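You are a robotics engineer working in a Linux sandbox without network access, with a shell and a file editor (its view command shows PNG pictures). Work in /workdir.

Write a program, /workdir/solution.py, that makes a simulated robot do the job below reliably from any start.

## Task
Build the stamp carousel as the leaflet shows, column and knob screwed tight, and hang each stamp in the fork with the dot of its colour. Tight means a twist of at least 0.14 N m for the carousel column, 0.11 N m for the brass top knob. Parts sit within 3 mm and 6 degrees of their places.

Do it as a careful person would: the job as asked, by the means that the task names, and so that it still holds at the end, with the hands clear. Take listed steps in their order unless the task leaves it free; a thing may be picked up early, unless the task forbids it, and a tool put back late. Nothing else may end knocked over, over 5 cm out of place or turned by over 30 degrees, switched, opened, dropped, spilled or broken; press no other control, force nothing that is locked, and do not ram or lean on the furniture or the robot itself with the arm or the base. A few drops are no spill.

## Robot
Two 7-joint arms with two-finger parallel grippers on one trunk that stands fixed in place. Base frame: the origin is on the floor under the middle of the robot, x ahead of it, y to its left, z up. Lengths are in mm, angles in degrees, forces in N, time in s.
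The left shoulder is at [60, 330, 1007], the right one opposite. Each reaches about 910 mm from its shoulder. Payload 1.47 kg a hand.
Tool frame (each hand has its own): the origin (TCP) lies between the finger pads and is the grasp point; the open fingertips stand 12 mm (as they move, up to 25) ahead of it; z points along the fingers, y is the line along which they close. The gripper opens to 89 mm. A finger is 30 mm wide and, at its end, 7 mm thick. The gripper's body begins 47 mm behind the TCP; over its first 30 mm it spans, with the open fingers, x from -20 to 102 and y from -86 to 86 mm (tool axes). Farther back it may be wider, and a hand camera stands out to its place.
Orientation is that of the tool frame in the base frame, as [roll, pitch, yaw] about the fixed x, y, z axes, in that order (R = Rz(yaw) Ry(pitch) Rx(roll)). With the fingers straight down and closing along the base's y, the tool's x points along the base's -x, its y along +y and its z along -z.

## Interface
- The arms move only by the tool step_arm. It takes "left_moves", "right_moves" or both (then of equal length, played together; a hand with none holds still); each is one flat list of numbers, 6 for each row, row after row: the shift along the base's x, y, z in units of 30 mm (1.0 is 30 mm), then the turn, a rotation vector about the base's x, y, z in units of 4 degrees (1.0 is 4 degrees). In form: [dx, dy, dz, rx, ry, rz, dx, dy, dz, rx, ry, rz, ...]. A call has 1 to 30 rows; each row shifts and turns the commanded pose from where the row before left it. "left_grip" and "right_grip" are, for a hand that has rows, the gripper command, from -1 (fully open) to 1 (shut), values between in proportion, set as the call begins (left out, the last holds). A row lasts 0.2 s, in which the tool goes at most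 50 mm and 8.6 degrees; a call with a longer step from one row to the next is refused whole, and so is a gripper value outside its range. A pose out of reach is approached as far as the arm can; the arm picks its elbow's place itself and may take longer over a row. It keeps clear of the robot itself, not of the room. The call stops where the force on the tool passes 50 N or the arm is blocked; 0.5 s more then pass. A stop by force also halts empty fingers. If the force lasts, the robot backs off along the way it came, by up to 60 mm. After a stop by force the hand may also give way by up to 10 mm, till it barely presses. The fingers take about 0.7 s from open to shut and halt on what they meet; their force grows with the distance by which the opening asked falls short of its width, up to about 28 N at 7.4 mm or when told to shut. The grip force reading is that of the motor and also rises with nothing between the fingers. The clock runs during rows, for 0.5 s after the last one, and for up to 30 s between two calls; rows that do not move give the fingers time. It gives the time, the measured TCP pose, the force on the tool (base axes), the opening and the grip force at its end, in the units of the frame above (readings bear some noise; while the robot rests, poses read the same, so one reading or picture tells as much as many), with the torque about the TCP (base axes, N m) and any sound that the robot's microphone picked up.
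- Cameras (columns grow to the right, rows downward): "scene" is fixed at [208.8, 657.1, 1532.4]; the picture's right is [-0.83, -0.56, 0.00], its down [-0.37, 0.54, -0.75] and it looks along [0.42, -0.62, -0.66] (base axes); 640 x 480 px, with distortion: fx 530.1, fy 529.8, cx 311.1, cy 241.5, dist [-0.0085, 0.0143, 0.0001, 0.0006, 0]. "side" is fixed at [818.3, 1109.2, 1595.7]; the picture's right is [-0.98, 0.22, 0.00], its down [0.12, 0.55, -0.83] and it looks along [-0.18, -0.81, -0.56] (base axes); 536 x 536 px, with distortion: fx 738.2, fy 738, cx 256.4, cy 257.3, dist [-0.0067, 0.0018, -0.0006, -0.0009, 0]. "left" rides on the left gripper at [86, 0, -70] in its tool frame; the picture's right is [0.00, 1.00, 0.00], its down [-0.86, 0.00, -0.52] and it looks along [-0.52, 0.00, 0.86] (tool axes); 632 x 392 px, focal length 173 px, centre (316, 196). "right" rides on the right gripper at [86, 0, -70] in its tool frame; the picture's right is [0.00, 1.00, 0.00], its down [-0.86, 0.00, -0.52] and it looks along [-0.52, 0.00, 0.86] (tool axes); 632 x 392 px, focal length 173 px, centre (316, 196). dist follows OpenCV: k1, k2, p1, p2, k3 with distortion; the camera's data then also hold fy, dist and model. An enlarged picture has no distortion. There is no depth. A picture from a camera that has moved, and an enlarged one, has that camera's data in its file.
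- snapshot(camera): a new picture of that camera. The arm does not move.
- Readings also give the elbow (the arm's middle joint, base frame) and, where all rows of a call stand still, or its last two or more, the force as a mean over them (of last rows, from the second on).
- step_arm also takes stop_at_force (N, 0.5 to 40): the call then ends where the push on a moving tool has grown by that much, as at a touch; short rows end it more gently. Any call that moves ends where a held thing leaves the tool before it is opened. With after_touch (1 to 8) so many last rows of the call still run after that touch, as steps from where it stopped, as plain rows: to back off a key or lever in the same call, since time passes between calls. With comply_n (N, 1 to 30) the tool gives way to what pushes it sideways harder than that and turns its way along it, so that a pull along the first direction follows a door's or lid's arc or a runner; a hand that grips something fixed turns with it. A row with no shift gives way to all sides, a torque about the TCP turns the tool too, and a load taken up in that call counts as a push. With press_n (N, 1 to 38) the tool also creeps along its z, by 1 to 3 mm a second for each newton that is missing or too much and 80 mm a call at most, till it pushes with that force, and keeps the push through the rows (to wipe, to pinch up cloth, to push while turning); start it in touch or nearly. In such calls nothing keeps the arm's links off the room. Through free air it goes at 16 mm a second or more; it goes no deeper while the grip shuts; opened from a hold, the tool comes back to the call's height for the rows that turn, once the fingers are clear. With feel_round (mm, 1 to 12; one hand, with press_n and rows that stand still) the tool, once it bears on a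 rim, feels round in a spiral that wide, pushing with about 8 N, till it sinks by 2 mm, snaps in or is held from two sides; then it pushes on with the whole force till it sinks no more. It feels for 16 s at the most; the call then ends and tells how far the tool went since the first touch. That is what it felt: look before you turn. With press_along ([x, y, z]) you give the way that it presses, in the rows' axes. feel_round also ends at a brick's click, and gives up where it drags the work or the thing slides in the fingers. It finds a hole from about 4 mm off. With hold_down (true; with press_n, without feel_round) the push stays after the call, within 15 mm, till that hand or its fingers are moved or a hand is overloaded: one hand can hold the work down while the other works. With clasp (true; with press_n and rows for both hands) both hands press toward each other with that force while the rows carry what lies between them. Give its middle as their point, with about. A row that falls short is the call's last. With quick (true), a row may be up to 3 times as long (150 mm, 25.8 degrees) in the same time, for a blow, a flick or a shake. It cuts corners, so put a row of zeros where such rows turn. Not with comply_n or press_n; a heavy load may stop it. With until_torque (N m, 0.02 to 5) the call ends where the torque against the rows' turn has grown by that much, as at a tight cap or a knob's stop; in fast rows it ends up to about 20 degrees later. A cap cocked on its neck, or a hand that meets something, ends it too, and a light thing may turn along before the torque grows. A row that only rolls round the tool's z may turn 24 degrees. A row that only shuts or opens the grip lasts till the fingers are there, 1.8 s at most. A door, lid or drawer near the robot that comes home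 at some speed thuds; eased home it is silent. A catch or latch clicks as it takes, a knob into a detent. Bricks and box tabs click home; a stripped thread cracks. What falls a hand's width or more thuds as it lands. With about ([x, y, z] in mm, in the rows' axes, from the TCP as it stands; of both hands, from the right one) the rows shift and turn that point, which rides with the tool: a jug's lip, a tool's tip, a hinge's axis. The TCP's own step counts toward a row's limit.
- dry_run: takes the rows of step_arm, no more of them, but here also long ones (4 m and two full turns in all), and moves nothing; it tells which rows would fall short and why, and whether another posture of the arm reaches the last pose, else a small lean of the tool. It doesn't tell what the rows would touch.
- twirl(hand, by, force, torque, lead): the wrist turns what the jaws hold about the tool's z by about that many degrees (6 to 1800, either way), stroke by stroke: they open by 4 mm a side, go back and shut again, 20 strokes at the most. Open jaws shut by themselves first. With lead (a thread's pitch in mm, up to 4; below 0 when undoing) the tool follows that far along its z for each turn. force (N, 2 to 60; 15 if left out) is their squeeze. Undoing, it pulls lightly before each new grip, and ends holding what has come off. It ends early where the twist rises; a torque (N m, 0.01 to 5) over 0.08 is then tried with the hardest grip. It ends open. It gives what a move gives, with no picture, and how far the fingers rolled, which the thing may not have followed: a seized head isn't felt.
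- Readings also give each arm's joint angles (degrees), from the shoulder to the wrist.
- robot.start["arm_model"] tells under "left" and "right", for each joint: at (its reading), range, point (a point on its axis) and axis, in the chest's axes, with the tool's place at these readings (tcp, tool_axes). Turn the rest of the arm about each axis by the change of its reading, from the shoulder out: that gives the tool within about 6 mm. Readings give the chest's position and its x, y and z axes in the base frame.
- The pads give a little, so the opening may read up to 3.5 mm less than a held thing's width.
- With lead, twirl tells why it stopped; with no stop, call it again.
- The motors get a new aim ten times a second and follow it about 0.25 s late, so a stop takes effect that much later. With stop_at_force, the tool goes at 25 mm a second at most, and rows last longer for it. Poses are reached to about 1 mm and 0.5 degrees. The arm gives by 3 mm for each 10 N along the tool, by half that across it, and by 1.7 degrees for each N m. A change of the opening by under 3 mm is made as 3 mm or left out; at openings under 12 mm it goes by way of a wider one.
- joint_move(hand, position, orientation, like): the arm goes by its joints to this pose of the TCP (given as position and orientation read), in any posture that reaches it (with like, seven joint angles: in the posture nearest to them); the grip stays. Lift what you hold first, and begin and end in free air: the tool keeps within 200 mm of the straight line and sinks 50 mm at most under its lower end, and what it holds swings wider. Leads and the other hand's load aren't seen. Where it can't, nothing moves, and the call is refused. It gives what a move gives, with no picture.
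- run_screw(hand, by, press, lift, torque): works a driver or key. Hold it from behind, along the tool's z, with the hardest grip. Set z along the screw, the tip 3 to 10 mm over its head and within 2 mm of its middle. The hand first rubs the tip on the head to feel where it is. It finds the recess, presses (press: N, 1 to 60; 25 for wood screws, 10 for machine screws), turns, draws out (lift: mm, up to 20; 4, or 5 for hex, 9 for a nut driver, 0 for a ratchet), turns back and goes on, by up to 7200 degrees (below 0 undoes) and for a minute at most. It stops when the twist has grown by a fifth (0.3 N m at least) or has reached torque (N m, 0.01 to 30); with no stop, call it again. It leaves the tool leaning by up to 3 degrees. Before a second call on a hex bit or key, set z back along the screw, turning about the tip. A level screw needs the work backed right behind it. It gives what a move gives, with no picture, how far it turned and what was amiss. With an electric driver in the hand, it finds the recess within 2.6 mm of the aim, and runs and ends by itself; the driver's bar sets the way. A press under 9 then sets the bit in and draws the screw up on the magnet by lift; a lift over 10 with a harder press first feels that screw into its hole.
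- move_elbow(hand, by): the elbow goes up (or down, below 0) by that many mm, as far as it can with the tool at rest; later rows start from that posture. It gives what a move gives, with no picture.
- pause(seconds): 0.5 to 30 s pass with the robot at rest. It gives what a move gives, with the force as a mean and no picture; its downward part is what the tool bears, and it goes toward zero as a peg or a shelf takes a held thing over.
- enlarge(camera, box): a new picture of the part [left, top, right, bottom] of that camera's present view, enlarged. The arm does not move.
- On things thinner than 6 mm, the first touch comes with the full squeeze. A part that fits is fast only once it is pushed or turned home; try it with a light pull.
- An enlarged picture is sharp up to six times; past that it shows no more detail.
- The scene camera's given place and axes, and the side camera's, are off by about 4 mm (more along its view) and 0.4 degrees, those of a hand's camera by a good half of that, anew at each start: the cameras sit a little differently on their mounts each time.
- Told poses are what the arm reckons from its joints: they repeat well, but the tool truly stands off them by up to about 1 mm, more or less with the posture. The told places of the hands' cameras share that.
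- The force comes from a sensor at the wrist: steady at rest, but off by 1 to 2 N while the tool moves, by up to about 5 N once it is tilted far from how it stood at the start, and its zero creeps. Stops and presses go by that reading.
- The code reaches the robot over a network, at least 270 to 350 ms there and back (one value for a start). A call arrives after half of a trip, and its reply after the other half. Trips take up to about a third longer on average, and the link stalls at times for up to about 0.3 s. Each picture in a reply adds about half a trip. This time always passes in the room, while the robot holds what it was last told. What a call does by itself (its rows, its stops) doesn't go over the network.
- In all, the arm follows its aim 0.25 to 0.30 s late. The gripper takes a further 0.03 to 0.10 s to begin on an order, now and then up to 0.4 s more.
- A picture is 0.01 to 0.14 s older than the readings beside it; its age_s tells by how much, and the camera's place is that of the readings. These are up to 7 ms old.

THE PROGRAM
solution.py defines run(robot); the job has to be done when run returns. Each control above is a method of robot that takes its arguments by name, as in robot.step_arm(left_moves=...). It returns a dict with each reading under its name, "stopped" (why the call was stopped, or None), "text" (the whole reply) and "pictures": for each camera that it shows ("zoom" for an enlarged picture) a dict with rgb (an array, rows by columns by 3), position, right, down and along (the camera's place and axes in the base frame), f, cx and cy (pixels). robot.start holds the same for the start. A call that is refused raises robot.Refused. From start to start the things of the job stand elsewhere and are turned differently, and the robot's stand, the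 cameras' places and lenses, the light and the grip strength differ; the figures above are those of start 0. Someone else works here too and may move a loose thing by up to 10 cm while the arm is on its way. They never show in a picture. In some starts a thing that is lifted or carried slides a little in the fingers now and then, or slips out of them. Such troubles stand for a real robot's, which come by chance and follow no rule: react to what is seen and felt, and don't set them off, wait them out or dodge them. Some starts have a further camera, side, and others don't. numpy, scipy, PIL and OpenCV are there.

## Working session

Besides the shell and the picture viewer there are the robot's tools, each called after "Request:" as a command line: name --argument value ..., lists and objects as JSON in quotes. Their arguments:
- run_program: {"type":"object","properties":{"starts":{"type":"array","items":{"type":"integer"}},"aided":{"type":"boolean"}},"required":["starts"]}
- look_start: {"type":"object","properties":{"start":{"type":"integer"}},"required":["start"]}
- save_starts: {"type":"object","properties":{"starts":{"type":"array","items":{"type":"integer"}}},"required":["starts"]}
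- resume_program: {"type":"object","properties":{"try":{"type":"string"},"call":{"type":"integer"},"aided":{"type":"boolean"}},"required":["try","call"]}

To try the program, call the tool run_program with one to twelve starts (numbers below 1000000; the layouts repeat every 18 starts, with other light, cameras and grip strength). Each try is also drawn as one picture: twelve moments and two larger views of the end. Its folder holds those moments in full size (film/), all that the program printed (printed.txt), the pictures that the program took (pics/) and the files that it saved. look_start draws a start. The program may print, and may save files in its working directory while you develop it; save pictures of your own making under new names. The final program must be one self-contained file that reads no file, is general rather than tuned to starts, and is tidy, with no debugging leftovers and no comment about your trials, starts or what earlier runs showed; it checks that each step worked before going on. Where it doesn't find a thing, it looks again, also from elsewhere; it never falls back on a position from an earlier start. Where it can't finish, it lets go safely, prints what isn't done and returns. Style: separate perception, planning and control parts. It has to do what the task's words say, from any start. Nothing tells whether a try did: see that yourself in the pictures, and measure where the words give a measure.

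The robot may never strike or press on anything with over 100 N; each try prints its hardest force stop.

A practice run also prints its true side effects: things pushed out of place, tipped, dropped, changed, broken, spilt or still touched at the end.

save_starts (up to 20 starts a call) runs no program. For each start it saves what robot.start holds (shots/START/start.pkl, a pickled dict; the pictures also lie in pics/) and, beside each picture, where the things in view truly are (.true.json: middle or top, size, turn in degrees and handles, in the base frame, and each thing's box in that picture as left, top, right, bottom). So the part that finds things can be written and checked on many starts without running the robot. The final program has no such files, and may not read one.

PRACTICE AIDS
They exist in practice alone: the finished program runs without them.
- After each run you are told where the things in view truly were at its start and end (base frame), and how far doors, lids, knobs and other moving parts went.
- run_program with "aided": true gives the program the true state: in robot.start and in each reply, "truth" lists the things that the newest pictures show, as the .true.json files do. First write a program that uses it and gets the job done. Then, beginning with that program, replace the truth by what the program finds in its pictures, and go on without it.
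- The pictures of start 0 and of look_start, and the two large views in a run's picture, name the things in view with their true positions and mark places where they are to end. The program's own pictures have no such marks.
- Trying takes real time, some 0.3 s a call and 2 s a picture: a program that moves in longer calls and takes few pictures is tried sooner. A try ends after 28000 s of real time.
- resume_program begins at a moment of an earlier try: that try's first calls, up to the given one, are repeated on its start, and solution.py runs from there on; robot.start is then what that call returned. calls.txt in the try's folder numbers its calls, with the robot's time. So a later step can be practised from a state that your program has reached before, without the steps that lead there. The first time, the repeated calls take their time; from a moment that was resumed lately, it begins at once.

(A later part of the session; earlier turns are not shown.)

```bash
cd /workdir && cat src/p1*
```

```text
"""Builds the stamp carousel: column on foot, wheel on column, knob on top, six stamps in their forks.

Lengths are in mm and angles in degrees. The file has five parts: models, perception, planning,
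control and the job. A hand's pose is q = (x, y, z, azimuth, tilt): the tool's x points toward the
azimuth, the fingers lean that way by the tilt, and the line along which they close stays level.
"""
import itertools
from functools import lru_cache, partial

import cv2
import numpy as np
from scipy.optimize import linear_sum_assignment
from scipy.spatial.transform import Rotation

# ======================================================================================
# Models: frames, solids, the parts and the hand
# ======================================================================================

TABLE = 800.0
WORK_AREA = (330.0, 940.0, -620.0, 620.0)
SHOULDERS = {"left": np.array([60.0, 330.0, 1007.0]), "right": np.array([60.0, -330.0, 1007.0])}
COLOURS = ("red", "yellow", "green", "blue", "purple", "black")

COLUMN_SEAT, WHEEL_SEAT, KNOB_SEAT = 24.0, 130.0, 152.0    # heights over the foot's underside
PLATE = 3.0                                                # thickness of the wheel
DOT_RING, FORK_RING = 32.0, 56.6                           # radii on the wheel
STAMP_HANG = 54.0                                          # height of a stamp's head underside
LEAFLET_LEAN = 30.0
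FINGERTIP = 25.5                                           # ahead of the TCP, fingers near shut


class Trouble(Exception):
    """A step did not work out; it may be tried again."""


def wrap(angle):
    return (np.asarray(angle) + 180.0) % 360.0 - 180.0


def heading(angle):
    return np.array([np.cos(np.radians(angle)), np.sin(np.radians(angle)), 0.0])


def frame(place=(0, 0, 0), yaw=0.0, pitch=0.0, roll=0.0):
    result = np.eye(4)
    result[:3, :3] = Rotation.from_euler("xyz", [roll, pitch, yaw], degrees=True).as_matrix()
    result[:3, 3] = place
    return result


def nudge(step):
    """The frame for a shift (three numbers) and a rotation vector (three more)."""
    result = np.eye(4)
    result[:3, :3] = Rotation.from_rotvec(step[3:6], degrees=True).as_matrix()
    result[:3, 3] = step[:3]
    return result


def inverse(pose):
    return np.linalg.inv(pose)


def carry(pose, points):
    """Points moved by a frame, or by each of a stack of frames."""
    shift = pose[..., None, :3, 3] if pose.ndim > 2 else pose[:3, 3]
    return np.asarray(points, float) @ np.swapaxes(pose[..., :3, :3], -1, -2) + shift


def yaw_of(pose):
    return float(np.degrees(np.arctan2(-pose[0, 1], pose[1, 1])))


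def lean_of(pose):
    return float(np.degrees(np.arccos(np.clip(pose[2, 2], -1, 1))))


def tool_frame(q):
    q = np.asarray(q, float)
    ca, sa = np.cos(np.radians(q[..., 3])), np.sin(np.radians(q[..., 3]))
    ct, st = np.cos(np.radians(q[..., 4])), np.sin(np.radians(q[..., 4]))
    zero = np.zeros_like(ca)
    rows = [[ct * ca, sa, st * ca, q[..., 0]], [ct * sa, -ca, st * sa, q[..., 1]],
            [st, zero, -ct, q[..., 2]], [zero, zero, zero, zero + 1]]
    return np.stack([np.stack(row, -1) for row in rows], -2)


def tool_pose(tool):
    azimuth = np.degrees(np.arctan2(tool[0, 1], -tool[1, 1]))
    return np.r_[tool[:3, 3], azimuth, np.degrees(np.arctan2(tool[2, 0], -tool[2, 2]))]


def shifted(q, shift):
    return np.asarray(q, float) + np.r_[shift, 0.0, 0.0]


def raised(q, height):
    return shifted(q, (0.0, 0.0, height))


class Solid:
    """A convex piece: its corners give the outline, a box or cylinder round it the distance."""

    def __init__(self, corners, is_round):
        self.corners, self.is_round = np.asarray(corners, float), is_round
        low, high = self.corners.min(0), self.corners.max(0)
        self.middle, self.half = (low + high) / 2, (high - low) / 2

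    def distance(self, points):
        gap = np.abs(points - self.middle)
        if self.is_round:
            gap = np.stack([np.hypot(gap[..., 0], gap[..., 1]), gap[..., 2]], -1) - self.half[1:]
        else:
            gap = gap - self.half
        return np.linalg.norm(np.maximum(gap, 0), axis=-1) + np.minimum(gap.max(-1), 0)

    def skin(self, step):
        """Points spread over the surface, about a step apart."""
        axes = [np.linspace(-h, h, int(np.ceil(2 * h / step)) + 1) for h in self.half]
        points = np.stack(np.meshgrid(*axes), -1).reshape(-1, 3)
        points = points[(np.abs(points) > self.half - 1e-6).any(1)]
        if self.is_round:
            radius = np.maximum(np.hypot(points[:, 0], points[:, 1]), 1e-6)
            points[:, :2] *= np.minimum(1, self.half[0] / radius)[:, None]
        return points + self.middle


def turned(*profile, at=(0, 0, 0)):
    """A solid of revolution through these (radius, height) points."""
    count = 4 * int(4 * np.sqrt(max(r for r, _ in profile)))
    angles = np.linspace(0, 2 * np.pi, count, endpoint=False)
    rings = [np.c_[r * np.cos(angles), r * np.sin(angles), np.full(count, z)] for r, z in profile]
    return Solid(np.concatenate(rings) + at, True)


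def block(xs, ys, zs):
    return Solid(list(itertools.product(xs, ys, zs)), False)


class Part:
    """A thing of the job: its shape, how it is gripped, and where it is believed to be."""

    def __init__(self, name, paint, solids, grip_height=0.0, lowest_tip=0.0, width=0.0, yaws=(0,)):
        self.name, self.paint, self.solids = name, paint, solids
        self.grip_height, self.lowest_tip, self.width = grip_height, lowest_tip, width
        self.yaws = yaws            # the turns about its axis at which it looks different
        self.marks = solids         # what is measured for an exact pose
        self.faces = []             # flat tops whose rims show within the outline
        self.bulk = solids          # what the hand keeps clear of
        self.slices = solids        # what hides other things
        self.least_clarity = 0.5    # at which it counts as seen
        self.skin = np.concatenate([solid.skin(11.0) for solid in solids[:4]])
        self.height = max(solid.corners[:, 2].max() for solid in solids)
        self.radius = max(np.hypot(*solid.corners[:, :2].T).max() for solid in solids)
        self.pose = None
        self.mounted = False
        self.is_lost = False        # the pose is only where to look first
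        self.label = 0.0            # stamps: evidence that the label is on the -y face of the pose

    @property
    def place(self):
        return self.pose[:3, 3]


def make_stamp(colour):
    solids = [block((-20, 20), (-10.5, 10.5), (2.5, 17)), turned((8.3, 17), (8.3, 20), (4.75, 32)),
              turned((4.75, 32), (4.75, 54)), turned((10.8, 54), (12, 58), (12, 68), (8, 74))]
    stamp = Part(colour + " stamp", colour, solids, 63.0, 56.5, 24.0, range(0, 180, 15))
    stamp.least_clarity = 0.4
    return stamp


def make_wheel():
    wheel = Part("wheel", "grey", [turned((75, 0), (75, PLATE)), turned((13, PLATE), (13, 21))],
                 13.0, 5.0, 26.0, range(0, 60, 6))
    wheel.marks = [turned((6.05, PLATE), at=DOT_RING * heading(60 * k)) for k in range(6)]
    wheel.faces = [turned((13, 21)), turned((5.25, 21))]
    return wheel


def make_foot():
    solids = [turned((63.65, 0), (63.65, 9), (61.7, 11), (13, 19)), turned((13, 19), (13, 24)),
              turned((4, 24), (4, 38))]
    foot = Part("foot", "black", solids, 22.0, 19.0, 26.0)
    foot.marks = solids[:1]
    return foot


def make_column():
    solids = [turned((11, 0), (11, 106)), turned((5, 106), (5, 128)), turned((3, 128), (3, 139))]
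    column = Part("column", "steel", solids, 93.0, 80.0, 22.0)
    column.faces, column.least_clarity = [turned((11, 106))], 0.55
    return column


def make_knob():
    solids = [turned((8, 0), (8, 15)), turned((14, 15), (14, 25), (12.3, 26.6))]
    return Part("knob", "brass", solids, 20.0, 5.0, 28.0)


def make_leaflet():
    """Its frame stands at the middle of the lower edge, with z up the leaning sheet."""
    sheet = block((0, 5), np.linspace(-210, 210, 9), np.linspace(0, 300, 9))
    leaflet = Part("leaflet", "grey", [sheet])
    leaflet.bulk = [block((-4, 150), (-214, 214), (-4, 304))]
    leaflet.slices = [block((0, 5), np.linspace(-210, 210, 9), (z, z + 15)) for z in range(0, 300, 15)]
    return leaflet


CAMERA_MOUNT = np.array([[0, -0.8559, -0.5172, 86], [1, 0, 0, 0], [0, -0.5172, 0.8559, -70], [0, 0, 0, 1]])
PICTURE = (632, 392)
FOCAL = 173.3


@lru_cache(maxsize=None)
def finger_solids(opening):
    """Fingers, linkage and palm in the tool frame, at an opening in whole mm."""
    tip = np.interp(opening, (22, 40, 60, 89), (FINGERTIP, 24.5, 21.5, 13))
    solids = [block((-20, 20), (-52, 52), (-80, -47))]
    for side in (-1, 1):
        inner = side * opening / 2
        solids += [block((-14, 14), (inner, inner + side * 7), (tip - 16, tip)),
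                   block((-15, 15), (inner, inner + side * 13), (tip - 40, tip - 16)),
                   block((-16, 16), (inner, inner + side * 22), (tip - 58, tip - 40)),
                   block((-16, 16), (inner, inner + side * 42), (-80, tip - 58))]
    return solids


@lru_cache(maxsize=None)
def hand_skin(opening):
    """Points on the whole hand in the tool frame: fingers, body, camera with its stalk, wrist."""
    bulk = [block((-29, 29), (-52, 52), (-110, -80)), block((-38, 38), (-52, 52), (-150, -110)),
            block((66, 106), (-24, 24), (-92, -47)), block((38, 80), (-10, 10), (-135, -85)),
            block((-64, -38), (-22, 22), (-155, -100)), turned((50, -290), (50, -150))]
    return np.concatenate([solid.skin(12.0) for solid in finger_solids(opening)]
                          + [solid.skin(20.0) for solid in bulk])


class Scene:
    """All that is believed about the things on the table."""

    def __init__(self):
        self.leaflet, self.foot, self.column = make_leaflet(), make_foot(), make_column()
        self.wheel, self.knob = make_wheel(), make_knob()
        self.stamps = [make_stamp(colour) for colour in COLOURS]
        self.parts = [self.leaflet, self.foot, self.wheel, *self.stamps, self.knob, self.column]
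        self.forks = {}         # colour: direction of its fork in the wheel's frame
        self.dot_misfits = np.zeros((6, len(COLOURS)))      # of each dot with each colour, summed
        self.table_span = None  # the corners of a rectangle that is known to be table
        self.is_surveyed = False

    def floor(self):
        """The height below which the hand may not go: over everything, while nothing is known."""
        return TABLE - 3 if self.is_surveyed else TABLE + self.column.height

    def wall(self):
        return 700.0 if self.leaflet.pose is None else self.leaflet.place[0] + 180

    def is_open(self, spots):
        """For each spot on the table: whether it is not under or behind the leaflet."""
        if self.leaflet.pose is None:
            return np.ones(len(spots), bool)
        local = carry(inverse(frame(self.leaflet.place, yaw_of(self.leaflet.pose))), spots)
        return (local[:, 0] < 0) | (np.abs(local[:, 1]) > 210)

    def tallest_loose(self):
        return TABLE + max(part.height * (not part.mounted) for part in self.parts[1:])

    def placed(self, without=()):
        return [part for part in self.parts if part.pose is not None and part not in without]

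    def seat(self, part):
        """Where a part belongs on the carousel."""
        if part in self.stamps:
            fork = self.forks[part.paint]
            spot = FORK_RING * heading(fork) + (0, 0, PLATE - STAMP_HANG)
            return self.wheel.pose @ frame(spot, fork + 90)
        height = {self.column: COLUMN_SEAT, self.wheel: WHEEL_SEAT, self.knob: KNOB_SEAT}[part]
        return frame(self.foot.place + (0, 0, height))
```

```bash
cd /workdir && cat src/p2*
```

```text
# ======================================================================================
# Perception: the parts' outlines are matched with the hand cameras' pictures
# ======================================================================================

# Log(red / green), log(blue / green) and log brightness, each as a difference from the table's.
PAINTS = {"red": (1.59, 0.03, -1.0), "yellow": (0.2, -1.96, -0.6), "green": (-1.03, -0.84, -1.0),
          "blue": (-0.42, 1.18, -0.8), "purple": (0.52, 1.16, -0.65), "black": (-0.05, 0.1, -1.2),
          "brass": (0.32, -1.02, -0.7)}


def ramp(value, zero, one):
    return np.clip((value - zero) / (one - zero), 0, 1)


def sample(image, pixels):
    """The image's values at these (column, row) positions."""
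    flat = pixels.reshape(-1, 2).astype(np.float32)
    count = len(flat)
    grid = np.concatenate([flat, np.zeros((1024 - count % 1024, 2), np.float32)]).reshape(-1, 1024, 2)
    values = cv2.remap(image, grid, None, cv2.INTER_LINEAR, borderMode=cv2.BORDER_REPLICATE)
    return values.reshape(-1, *image.shape[2:])[:count].reshape(pixels.shape[:-1] + image.shape[2:])


class Camera:
    """What is learnt about a hand camera: its error on the mount, and the table's colour in it."""

    def __init__(self):
        self.error = np.eye(4)
        self.table_tint = np.zeros(3, np.float32)


class View:
    """The geometry of what a hand camera sees from one pose."""

    def __init__(self, camera, tool, opening, load=None):
        self.camera, self.tool, self.opening, self.load = camera, tool, int(round(opening)), load
        self.size, self.focal, self.centre = PICTURE, FOCAL, np.array(PICTURE) / 2

    @property
    def eye(self):
        return self.tool @ CAMERA_MOUNT @ self.camera.error

    def project(self, points, eye=None):
        local = carry(inverse(self.eye if eye is None else eye), points)
        return local[..., :2] / np.maximum(local[..., 2:], 1.0) * self.focal + self.centre - 0.5

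    def scale(self, points):
        """Pixels for each mm at these points."""
        return self.focal / np.maximum(carry(inverse(self.eye), points)[..., 2], 20.0)

    def cover(self, scene, subject):
        """For each pixel, the height below which the subject may be hidden by something else."""
        shapes = [(np.inf, carry(self.tool, solid.corners)) for solid in finger_solids(self.opening)]
        if self.load and self.load[0] is not subject:
            part, grasp = self.load
            shapes += [(np.inf, carry(self.tool @ grasp, solid.corners)) for solid in part.solids]
        for part in scene.placed(without=[subject]):
            corners = [carry(part.pose, solid.corners) for solid in part.slices]
            shapes += [(points[:, 2].max(), points) for points in corners]
        heights = np.zeros(self.size[::-1], np.float32)
        for top, points in sorted(shapes, key=lambda shape: shape[0]):
            points = points[carry(inverse(self.eye), points)[:, 2] > 10]
            if len(points) > 2:
                hull = cv2.convexHull(self.project(points).round().astype(np.int32))
                cv2.fillConvexPoly(heights, hull, float(min(top, 5000.0)))
        rim = 2 * int(1 + self.focal / FOCAL) + 1
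        heights = cv2.dilate(heights, np.ones((rim, rim), np.uint8))
        heights[:3], heights[-3:], heights[:, :3], heights[:, -3:] = (5000.0,) * 4
        return heights

    def shows(self, cover, points):
        return sample(cover, self.project(points)) < points[..., 2] + 2.0


class Picture(View):
    """A view with its image."""

    def __init__(self, camera, data, opening, load=None):
        left, _, right = np.linalg.svd(np.array([data["right"], data["down"], data["along"]], float).T)
        eye = np.eye(4)
        eye[:3, :3], eye[:3, 3] = left @ right, data["position"]
        super().__init__(camera, eye @ inverse(CAMERA_MOUNT), opening, load)
        self.size, self.focal = data["rgb"].shape[1::-1], data["f"]
        self.centre = np.array([data["cx"], data["cy"]], float)
        self.image = cv2.GaussianBlur(data["rgb"].astype(np.float32), (0, 0), 0.9)
        logs = np.log(self.image + 6)
        self.tints = np.dstack([logs[..., 0] - logs[..., 1], logs[..., 2] - logs[..., 1], logs.mean(2)])
        self.likenesses, self.fields = {}, {}

    def edges(self, blur):
        """For each pixel: the doubled direction across its edge, from 0 long (grain) to 1 (a clear edge)."""
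        if blur not in self.fields:
            logs = cv2.GaussianBlur(np.log(self.image + 6), (0, 0), 0.7 * blur - 0.6)
            dx, dy = blur * cv2.Sobel(logs, -1, 1, 0), blur * cv2.Sobel(logs, -1, 0, 1)
            xx, yy, xy = [cv2.GaussianBlur((a * b).sum(2), (0, 0), blur) for a, b in ((dx, dx), (dy, dy), (dx, dy))]
            field = np.dstack([xx - yy, 2 * xy])
            size = np.linalg.norm(field, axis=2) + 1e-9
            grain = np.sqrt(np.median(xx + yy)) + 0.005
            self.fields[blur] = (field * (ramp(np.sqrt(size) / grain, 0.7, 3.0) / size)[..., None]).astype(np.float32)
        return self.fields[blur]

    def likeness(self, paint):
        """How well each pixel agrees with a paint, from 0 to 1."""
        if paint not in self.likenesses:
            red, blue, light = np.moveaxis(self.tints - self.camera.table_tint, 2, 0)
            chroma = np.hypot(red, blue)
            if paint == "black":
                like = ramp(light, -0.45, -0.85) * ramp(chroma, 0.5, 0.3)
            elif paint == "grey":
                like = ramp(blue, 0.03, 0.08) * ramp(chroma, 0.4, 0.25) * ramp(light, -0.9, -0.6)
            elif paint == "steel":
                like = ramp(chroma, 0.35, 0.2) * ramp(light, -1.3, -0.9)
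            elif paint == "any":
                like = np.ones_like(red)
            else:
                tint = PAINTS[paint]
                off = np.abs(wrap(np.degrees(np.arctan2(blue, red) - np.arctan2(tint[1], tint[0]))))
                spread = 6 if paint in ("yellow", "brass") else 12
                like = ramp(off, 2 * spread, spread) * ramp(chroma / np.hypot(*tint[:2]), 0.2, 0.45)
            self.likenesses[paint] = like.astype(np.float32)
        return self.likenesses[paint]


def learn_table_tint(pictures):
    """The table fills most of the middle of the work area, so the median there is its colour."""
    grid = np.stack(np.meshgrid(np.arange(520, 700, 6), np.arange(-300, 400, 6), TABLE), -1).reshape(-1, 3)
    tints = []
    for picture in pictures:
        pixels = picture.project(grid)
        tints.append(sample(picture.tints, pixels[((pixels > 0) & (pixels < picture.size)).all(1)]))
    pictures[0].camera.table_tint = np.median(np.concatenate(tints), 0)


def outline(view, solids, pose, spacing):
    """Points of the part along its outline (own frame), and the outward normals in the picture."""
    eye = inverse(view.eye) @ pose
    corners = [solid.corners[carry(eye, solid.corners)[:, 2] > 20] for solid in solids]
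    rings = []
    for points in corners:
        if len(points) > 2:
            pixels = view.project(carry(pose, points))
            order = cv2.convexHull(pixels.astype(np.float32), returnPoints=False).ravel()
            along = np.roll(pixels[order], -1, 0) - pixels[order]
            length = np.linalg.norm(along, axis=1) + 1e-9
            rings.append((points[order], pixels[order], np.c_[along[:, 1], -along[:, 0]] / length[:, None], length))
    found, normals = [np.zeros((0, 3))], [np.zeros((0, 2))]
    for points, _, normal, length in rings:
        length = length / view.scale(carry(pose, points)).mean()
        walked = np.r_[0, np.cumsum(length)]
        stops = np.arange(spacing / 2, min(walked[-1], 4000), spacing)
        side = np.searchsorted(walked, stops) - 1
        share = ((stops - walked[side]) / length[side])[:, None]
        rim = points[side] * (1 - share) + np.roll(points, -1, 0)[side] * share
        pixels, free = view.project(carry(pose, rim)), np.ones(len(rim), bool)
        for other, their_pixels, their_normal, _ in rings:
            if other is not points and len(rim):
                free &= (pixels @ their_normal.T - (their_pixels * their_normal).sum(1)).max(1) > 1
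        found.append(rim[free])
        normals.append(normal[side][free])
    return np.concatenate(found), np.concatenate(normals)


class Look:
    """Some pictures, prepared for finding and measuring one part in them."""

    def __init__(self, scene, part, pictures):
        self.scene, self.part, self.pictures = scene, part, pictures
        self.covers = [picture.cover(scene, part) for picture in pictures]

    def __iter__(self):
        return zip(self.pictures, self.covers)

    def share(self, total, seen, traced):
        """The mean merit of the points seen, less where only a sliver of those traced is in sight."""
        return total / (np.maximum(seen, traced / max(len(self.pictures), 2)) + 10)

    def match(self, pose, shifts, slack):
        """For the pose moved by each shift: the share of its outline near an edge of its paint."""
        part, paint = self.part, self.part.paint
        total, count, traced = np.zeros(len(shifts)), np.zeros(len(shifts)), 0
        for picture, cover in self:
            rim, normals = outline(picture, part.solids, pose, 3.0 + part.radius / 12)
            if not len(rim):
                continue
            points = carry(pose, rim) + shifts[:, None]
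            pixels = picture.project(points)
            step = np.maximum(slack * picture.scale(carry(pose, rim)), 1.5)[:, None] * normals
            inner, outer = sample(picture.image, pixels - step), sample(picture.image, pixels + step)
            contrast = np.linalg.norm(inner - outer, axis=-1) / np.exp(picture.camera.table_tint[2])
            like = picture.likeness(paint)
            edge = ramp(contrast, 0.04, 0.2) * sample(like, pixels - step)
            if paint != "steel":
                edge *= 1 - 0.8 * sample(like, pixels + step)
            seen = sample(cover, pixels) < points[..., 2] + 2.0
            total, count, traced = total + (edge * seen).sum(1), count + seen.sum(1), traced + len(rim)
        return self.share(total, count, traced)

    def traces(self, picture, pose):
        """The lines by which the part is measured: points (own frame), normals, and the paint within."""
        part = self.part
        is_hung = part.mounted and part in self.scene.stamps
        groups = [(part.solids[-1:] if is_hung else part.marks, "any" if part is self.scene.wheel else part.paint)]
        groups += [([face], "any") for face in part.faces]
        return [(*outline(picture, solids, pose, 1.5 + part.radius / 60), paint) for solids, paint in groups]

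    def clarity(self, pose, shifts=np.zeros((1, 3))):
        """For the pose moved by each shift: the share of its lines that lie right on sharp edges."""
        total, count, traced = np.zeros(len(shifts)), np.zeros(len(shifts)), 0
        for picture, cover in self:
            blur = int(np.clip(picture.scale(carry(pose, (0, 0, self.part.height / 2))) / 2.2 + 0.5, 1, 3))
            for rim, normals, paint in self.traces(picture, pose):
                if len(rim):
                    points = carry(pose, rim) + shifts[:, None]
                    pixels = picture.project(points)
                    doubled = np.c_[normals[:, 0] ** 2 - normals[:, 1] ** 2, 2 * normals[:, 0] * normals[:, 1]]
                    edge = ramp((sample(picture.edges(blur), pixels) * doubled).sum(-1), 0.3, 0.9)
                    edge *= 0.2 + 0.8 * sample(picture.likeness(paint), pixels - 2.5 * blur * normals)
                    seen = sample(cover, pixels) < points[..., 2] + 2.0
                    total, count, traced = total + (edge * seen).sum(1), count + seen.sum(1), traced + len(rim)
        return self.share(total, count, traced)

    def painted(self, points):
        """For each point: in what share of the pictures that show it there is the part's paint."""
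        total, count = np.zeros(len(points)), np.zeros(len(points))
        for picture, cover in self:
            seen = picture.shows(cover, points)
            total += seen * sample(picture.likeness(self.part.paint), picture.project(points))
            count += seen
        return total / np.maximum(count, 1)

    def search(self, stances, area, step, core):
        """Likely (score, pose) pairs, the best first, for the part in these stances with its origin in the area."""
        found, cell = [], 90.0
        offsets = np.arange(-cell / 2, cell / 2, step)
        shifts = np.stack(np.meshgrid(offsets, offsets, 0.0), -1).reshape(-1, 3)
        for x in np.arange(area[0], area[1], cell) + cell / 2:
            for y in np.arange(area[2], area[3], cell) + cell / 2:
                within = shifts[(shifts[:, 0] + x <= area[1]) & (shifts[:, 1] + y <= area[3])]
                within = within[self.scene.is_open(within + (x, y, TABLE))]
                for stance in stances:
                    pose = frame((x, y, 0)) @ stance
                    likely = within[self.painted(carry(pose, core) + within) > 0.45]
                    if len(likely):
                        scores = self.match(pose, likely, max(2.0, 0.75 * step))
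                        found.append((scores.max(), frame(likely[scores.argmax()]) @ pose))
        return sorted(found, key=lambda option: -option[0])

    def fit(self, pose, doubt, basis=None, reach=4.0, mount=None):
        """Pull the outline onto the edges. Doubt: how far each of the six motions of the basis may go.

        With mount (the same six for the camera), the camera's error is fitted along and kept."""
        basis = frame(pose[:3, 3]) if basis is None else basis
        doubt = np.r_[doubt, np.zeros(6) if mount is None else mount]
        free = np.flatnonzero(doubt)
        camera, error = self.pictures[0].camera, self.pictures[0].camera.error
        motion = np.zeros(12)

        def moved(by):
            return basis @ nudge(by[:6]) @ inverse(basis) @ pose

        def across(picture, rim, normals, by):
            eye = picture.eye if mount is None else picture.tool @ CAMERA_MOUNT @ error @ nudge(by[6:])
            return (picture.project(carry(moved(by), rim), eye) * normals).sum(1)

        for span in np.geomspace(reach, min(reach, 0.8), 6):
            slopes, misses, weights = [np.zeros((0, len(free)))], [[]], [[]]
            for picture, cover in self:
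                for rim, normals, paint in self.traces(picture, moved(motion)):
                    seen = picture.shows(cover, carry(moved(motion), rim))
                    if seen.sum() < 5:
                        continue
                    rim, normals = rim[seen], normals[seen]
                    points = carry(moved(motion), rim)
                    scale = picture.scale(points)
                    miss, weight = nearest_edges(picture, paint, picture.project(points), normals, span * scale)
                    now = across(picture, rim, normals, motion)
                    slope = [across(picture, rim, normals, motion + 0.01 * np.eye(12)[k]) - now for k in free]
                    slopes.append(np.array(slope).T / 0.01 / scale[:, None])
                    misses.append(miss / scale)
                    weights.append(weight)
            slope, miss, weight = np.concatenate(slopes), np.concatenate(misses), np.concatenate(weights)
            change, prior = np.zeros(len(free)), 1 / doubt[free] ** 2
            for _ in range(6):
                trust = weight / (1 + ((miss - slope @ change) / (span / 4)) ** 2) / 0.5 ** 2
                change = np.linalg.solve(slope.T @ (slope * trust[:, None]) + np.diag(prior),
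                                         slope.T @ (trust * miss) - prior * motion[free])
            motion[free] += change
            if mount is not None:
                camera.error = error @ nudge(motion[6:])
        return moved(motion)


def nearest_edges(picture, paint, pixels, normals, spans):
    """Along each normal: how many pixels off the likeliest edge lies, and a weight for it."""
    spans = np.maximum(spans, 2.0)
    ticks = np.linspace(-1.5, 1.5, 37)
    line = pixels[:, None] + (spans[:, None] * ticks)[..., None] * normals[:, None]
    aside = 1.5 * np.c_[-normals[:, 1], normals[:, 0]][:, None]
    profile = sum(sample(picture.image, line + k * aside) for k in (-1, 0, 1)) / 3
    jump = np.linalg.norm(profile[:, 6:] - profile[:, :-6], axis=2) / np.exp(picture.camera.table_tint[2])
    like = sample(picture.likeness(paint), line - 1.5 * normals[:, None])[:, :-6]
    ticks = ticks[3:-3]
    peaks = (jump[:, 1:-1] >= jump[:, :-2]) & (jump[:, 1:-1] >= jump[:, 2:])
    merit = (np.sqrt(jump) * (0.15 + like) * np.exp(-ticks ** 2))[:, 1:-1] * peaks
    best, rows = merit.argmax(1) + 1, np.arange(len(pixels))
    before, peak, after = jump[rows, best - 1], jump[rows, best], jump[rows, best + 1]
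    between = np.clip(0.5 * (before - after) / np.minimum(before - 2 * peak + after, -1e-9), -1, 1)
    weight = ramp(peak, 0.01, 0.1) * (0.15 + 0.85 * like[rows, best]) * peaks.any(1)
    return (ticks[best] + between * (ticks[1] - ticks[0])) * spans, weight


def around(place, radius):
    return place[0] - radius, place[0] + radius, place[1] - radius, place[1] + radius


def grid(radius, step):
    ticks = np.arange(-radius, radius + step / 2, step)
    return np.stack(np.meshgrid(ticks, ticks, 0.0), -1).reshape(-1, 3)


def best_turn(rate, pose, yaws, shifts):
    """The best (score, pose) by this rating among these turns about the upright and these shifts."""
    options = []
    for yaw in yaws:
        turn = frame(pose[:3, 3], yaw) @ frame(-pose[:3, 3]) @ pose
        scores = rate(turn, shifts)
        options.append((scores.max(), frame(shifts[scores.argmax()]) @ turn))
    return max(options, key=lambda option: option[0])


def find_leaflet(scene, pictures):
    look = Look(scene, scene.leaflet, pictures)
    stances = [frame((0, 0, TABLE + 4), yaw, LEAFLET_LEAN) for yaw in (-6, -3, 0, 3, 6)]
    found = look.search(stances, (600, 950, -400, 400), 10.0, (0, 0, 6))
    if not found or found[0][0] < 0.3:
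        return None
    _, pose = best_turn(partial(look.match, slack=3.0), found[0][1], np.arange(-3, 3.1, 0.75), grid(10, 2.5))
    return look.fit(pose, (5, 5, 0, 0, 0, 2))


def find_foot_roughly(scene, pictures):
    """The foot's pose in pictures of cameras that are not calibrated yet."""
    found = Look(scene, scene.foot, pictures).search([frame((0, 0, TABLE))], WORK_AREA, 6.0, (45, 0, 3))
    return found[0][1] if found and found[0][0] > 0.3 else None


def calibrate_camera(scene, pictures):
    """Fit the camera's error and the foot's place to views of the foot. Returns whether they all agree."""
    look, pose = Look(scene, scene.foot, pictures), scene.foot.pose
    for reach in (10.0, 2.0):
        pose = look.fit(pose, (8, 8, 0, 0, 0, 0), reach=reach, mount=(3, 3, 4, 0.3, 0.3, 0.3))
    alone = [Look(scene, scene.foot, [picture]).fit(pose, (3, 3, 0, 0, 0, 0), reach=2.0) for picture in pictures]
    if max(np.linalg.norm(each[:3, 3] - pose[:3, 3]) for each in alone) > 1.3 or look.clarity(pose)[0] < 0.5:
        pictures[0].camera.error = np.eye(4)
        return False
    scene.foot.pose = pose
    return True


def find_upright(scene, part, pictures, area):
    """The (score, pose) of a part that stands on the table, measured as well as the pictures allow."""
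    look = Look(scene, part, pictures)
    is_disc = part in (scene.foot, scene.wheel)
    yaws = (0, 45, 90, 135) if part in scene.stamps else (0,)
    core = (45, 0, 3) if is_disc else (0, 0, part.grip_height)
    found = look.search([frame((0, 0, TABLE), yaw) for yaw in yaws], area, 6.0 if is_disc else 3.0, core)
    if not found:
        return 0.0, None
    count, shifts = (12, grid(24, 1.0)) if part.paint == "steel" else (2, grid(6, 1.0))
    options = [best_turn(look.clarity, pose, part.yaws, shifts) for _, pose in found[:count]]
    _, pose = max(options, key=lambda option: option[0])
    pose = look.fit(pose, (3, 3, 0, 0, 0, 8 if len(part.yaws) > 1 else 0), reach=2.0)
    return look.clarity(pose)[0], pose


def find_near(scene, part, pictures, pose, radius, yaws=(0,)):
    """The (score, pose) of a part that may have shifted or turned a little on its level."""
    look = Look(scene, part, pictures)
    _, pose = best_turn(look.clarity, pose, yaws, grid(radius, 1.0))
    pose = look.fit(pose, (3, 3, 0, 0, 0, 3 if len(yaws) > 1 else 0), reach=2.0)
    return look.clarity(pose)[0], pose


def find_in_fingers(scene, picture):
    """The (score, grasp) of the held part, which may have slid, swung or spun since it was last seen."""
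    part, grasp = picture.load
    look = Look(scene, part, [picture])
    pivot = picture.tool @ frame(carry(grasp, (0, 0, part.grip_height)))
    slides = np.stack(np.meshgrid(np.arange(-8, 9), 0, np.arange(-6, 15)), -1).reshape(-1, 3)
    shifts = slides @ pivot[:3, :3].T
    pose, spins = picture.tool @ grasp, range(-15, 16, 3) if len(part.yaws) > 1 else (0,)
    _, pose = best_turn(look.clarity, pose, spins, np.zeros((1, 3)))
    options = []
    for swing in np.arange(-16, 16.1, 2):
        swung = pivot @ frame(pitch=swing) @ inverse(pivot) @ pose
        change = np.linalg.norm(slides * (1.5, 0, 1), axis=1) + abs(swing)
        scores = look.clarity(swung, shifts) - 0.06 * ramp(change, 0, 3) - 0.003 * change
        options.append((scores.max(), frame(shifts[scores.argmax()]) @ swung))
    pose = max(options, key=lambda option: option[0])[1]
    pose = look.fit(pose, (0.7, 0.3, 0.7, 0.3, 1.0, 3.0 * (len(spins) > 1)), pivot, reach=2.0)
    return look.clarity(pose)[0], inverse(picture.tool) @ pose


def label_evidence(scene, stamp, pictures, pose):
    """Above zero if the label is on the -y face of a stamp at this pose, below zero if on the other."""
    evidence = 0.0
    for picture, cover in Look(scene, stamp, pictures):
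        for side in (-1, 1):
            face = carry(pose, [(x, 10.5 * side, z) for x in np.linspace(-14, 14, 9) for z in (7, 10, 13)])
            sight = picture.eye[:3, 3] - face.mean(0)
            facing = side * pose[:3, 1] @ sight / np.linalg.norm(sight)
            seen = picture.shows(cover, face)
            painted = sample(picture.likeness(stamp.paint), picture.project(face))
            evidence += side * ramp(facing, 0.25, 0.5) * np.mean(seen * (2 * painted - 1.2))
    return float(evidence)


def read_dots(scene, pictures, pose):
    """The wheel's pose, turned by sixths so that its dots agree with those seen before; notes their colours."""
    misfits, paints = np.zeros((6, len(COLOURS))), np.array([PAINTS[colour] for colour in COLOURS])
    for picture, cover in Look(scene, scene.wheel, pictures):
        for k in range(6):
            spot = carry(pose, DOT_RING * heading(60 * k) + grid(2, 2) + (0, 0, PLATE))
            if picture.shows(cover, spot).all():
                tint = np.median(sample(picture.tints, picture.project(spot)), 0) - picture.camera.table_tint
                misfit = np.linalg.norm((tint - paints) * (1, 1, 0.4), axis=1)
                misfits[k] += np.minimum(misfit, 1.5) * min(picture.scale(spot[0]), 2.0)
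    sums = [scene.dot_misfits + np.roll(misfits, -k, 0) for k in range(6)]
    sixths = int(np.argmin([total[linear_sum_assignment(total)].sum() + 0.01 * k for k, total in enumerate(sums)]))
    scene.dot_misfits = sums[sixths]
    scene.forks = {COLOURS[colour]: 60.0 * k for k, colour in zip(*linear_sum_assignment(sums[sixths]))}
    return pose @ frame(yaw=60 * sixths)
```

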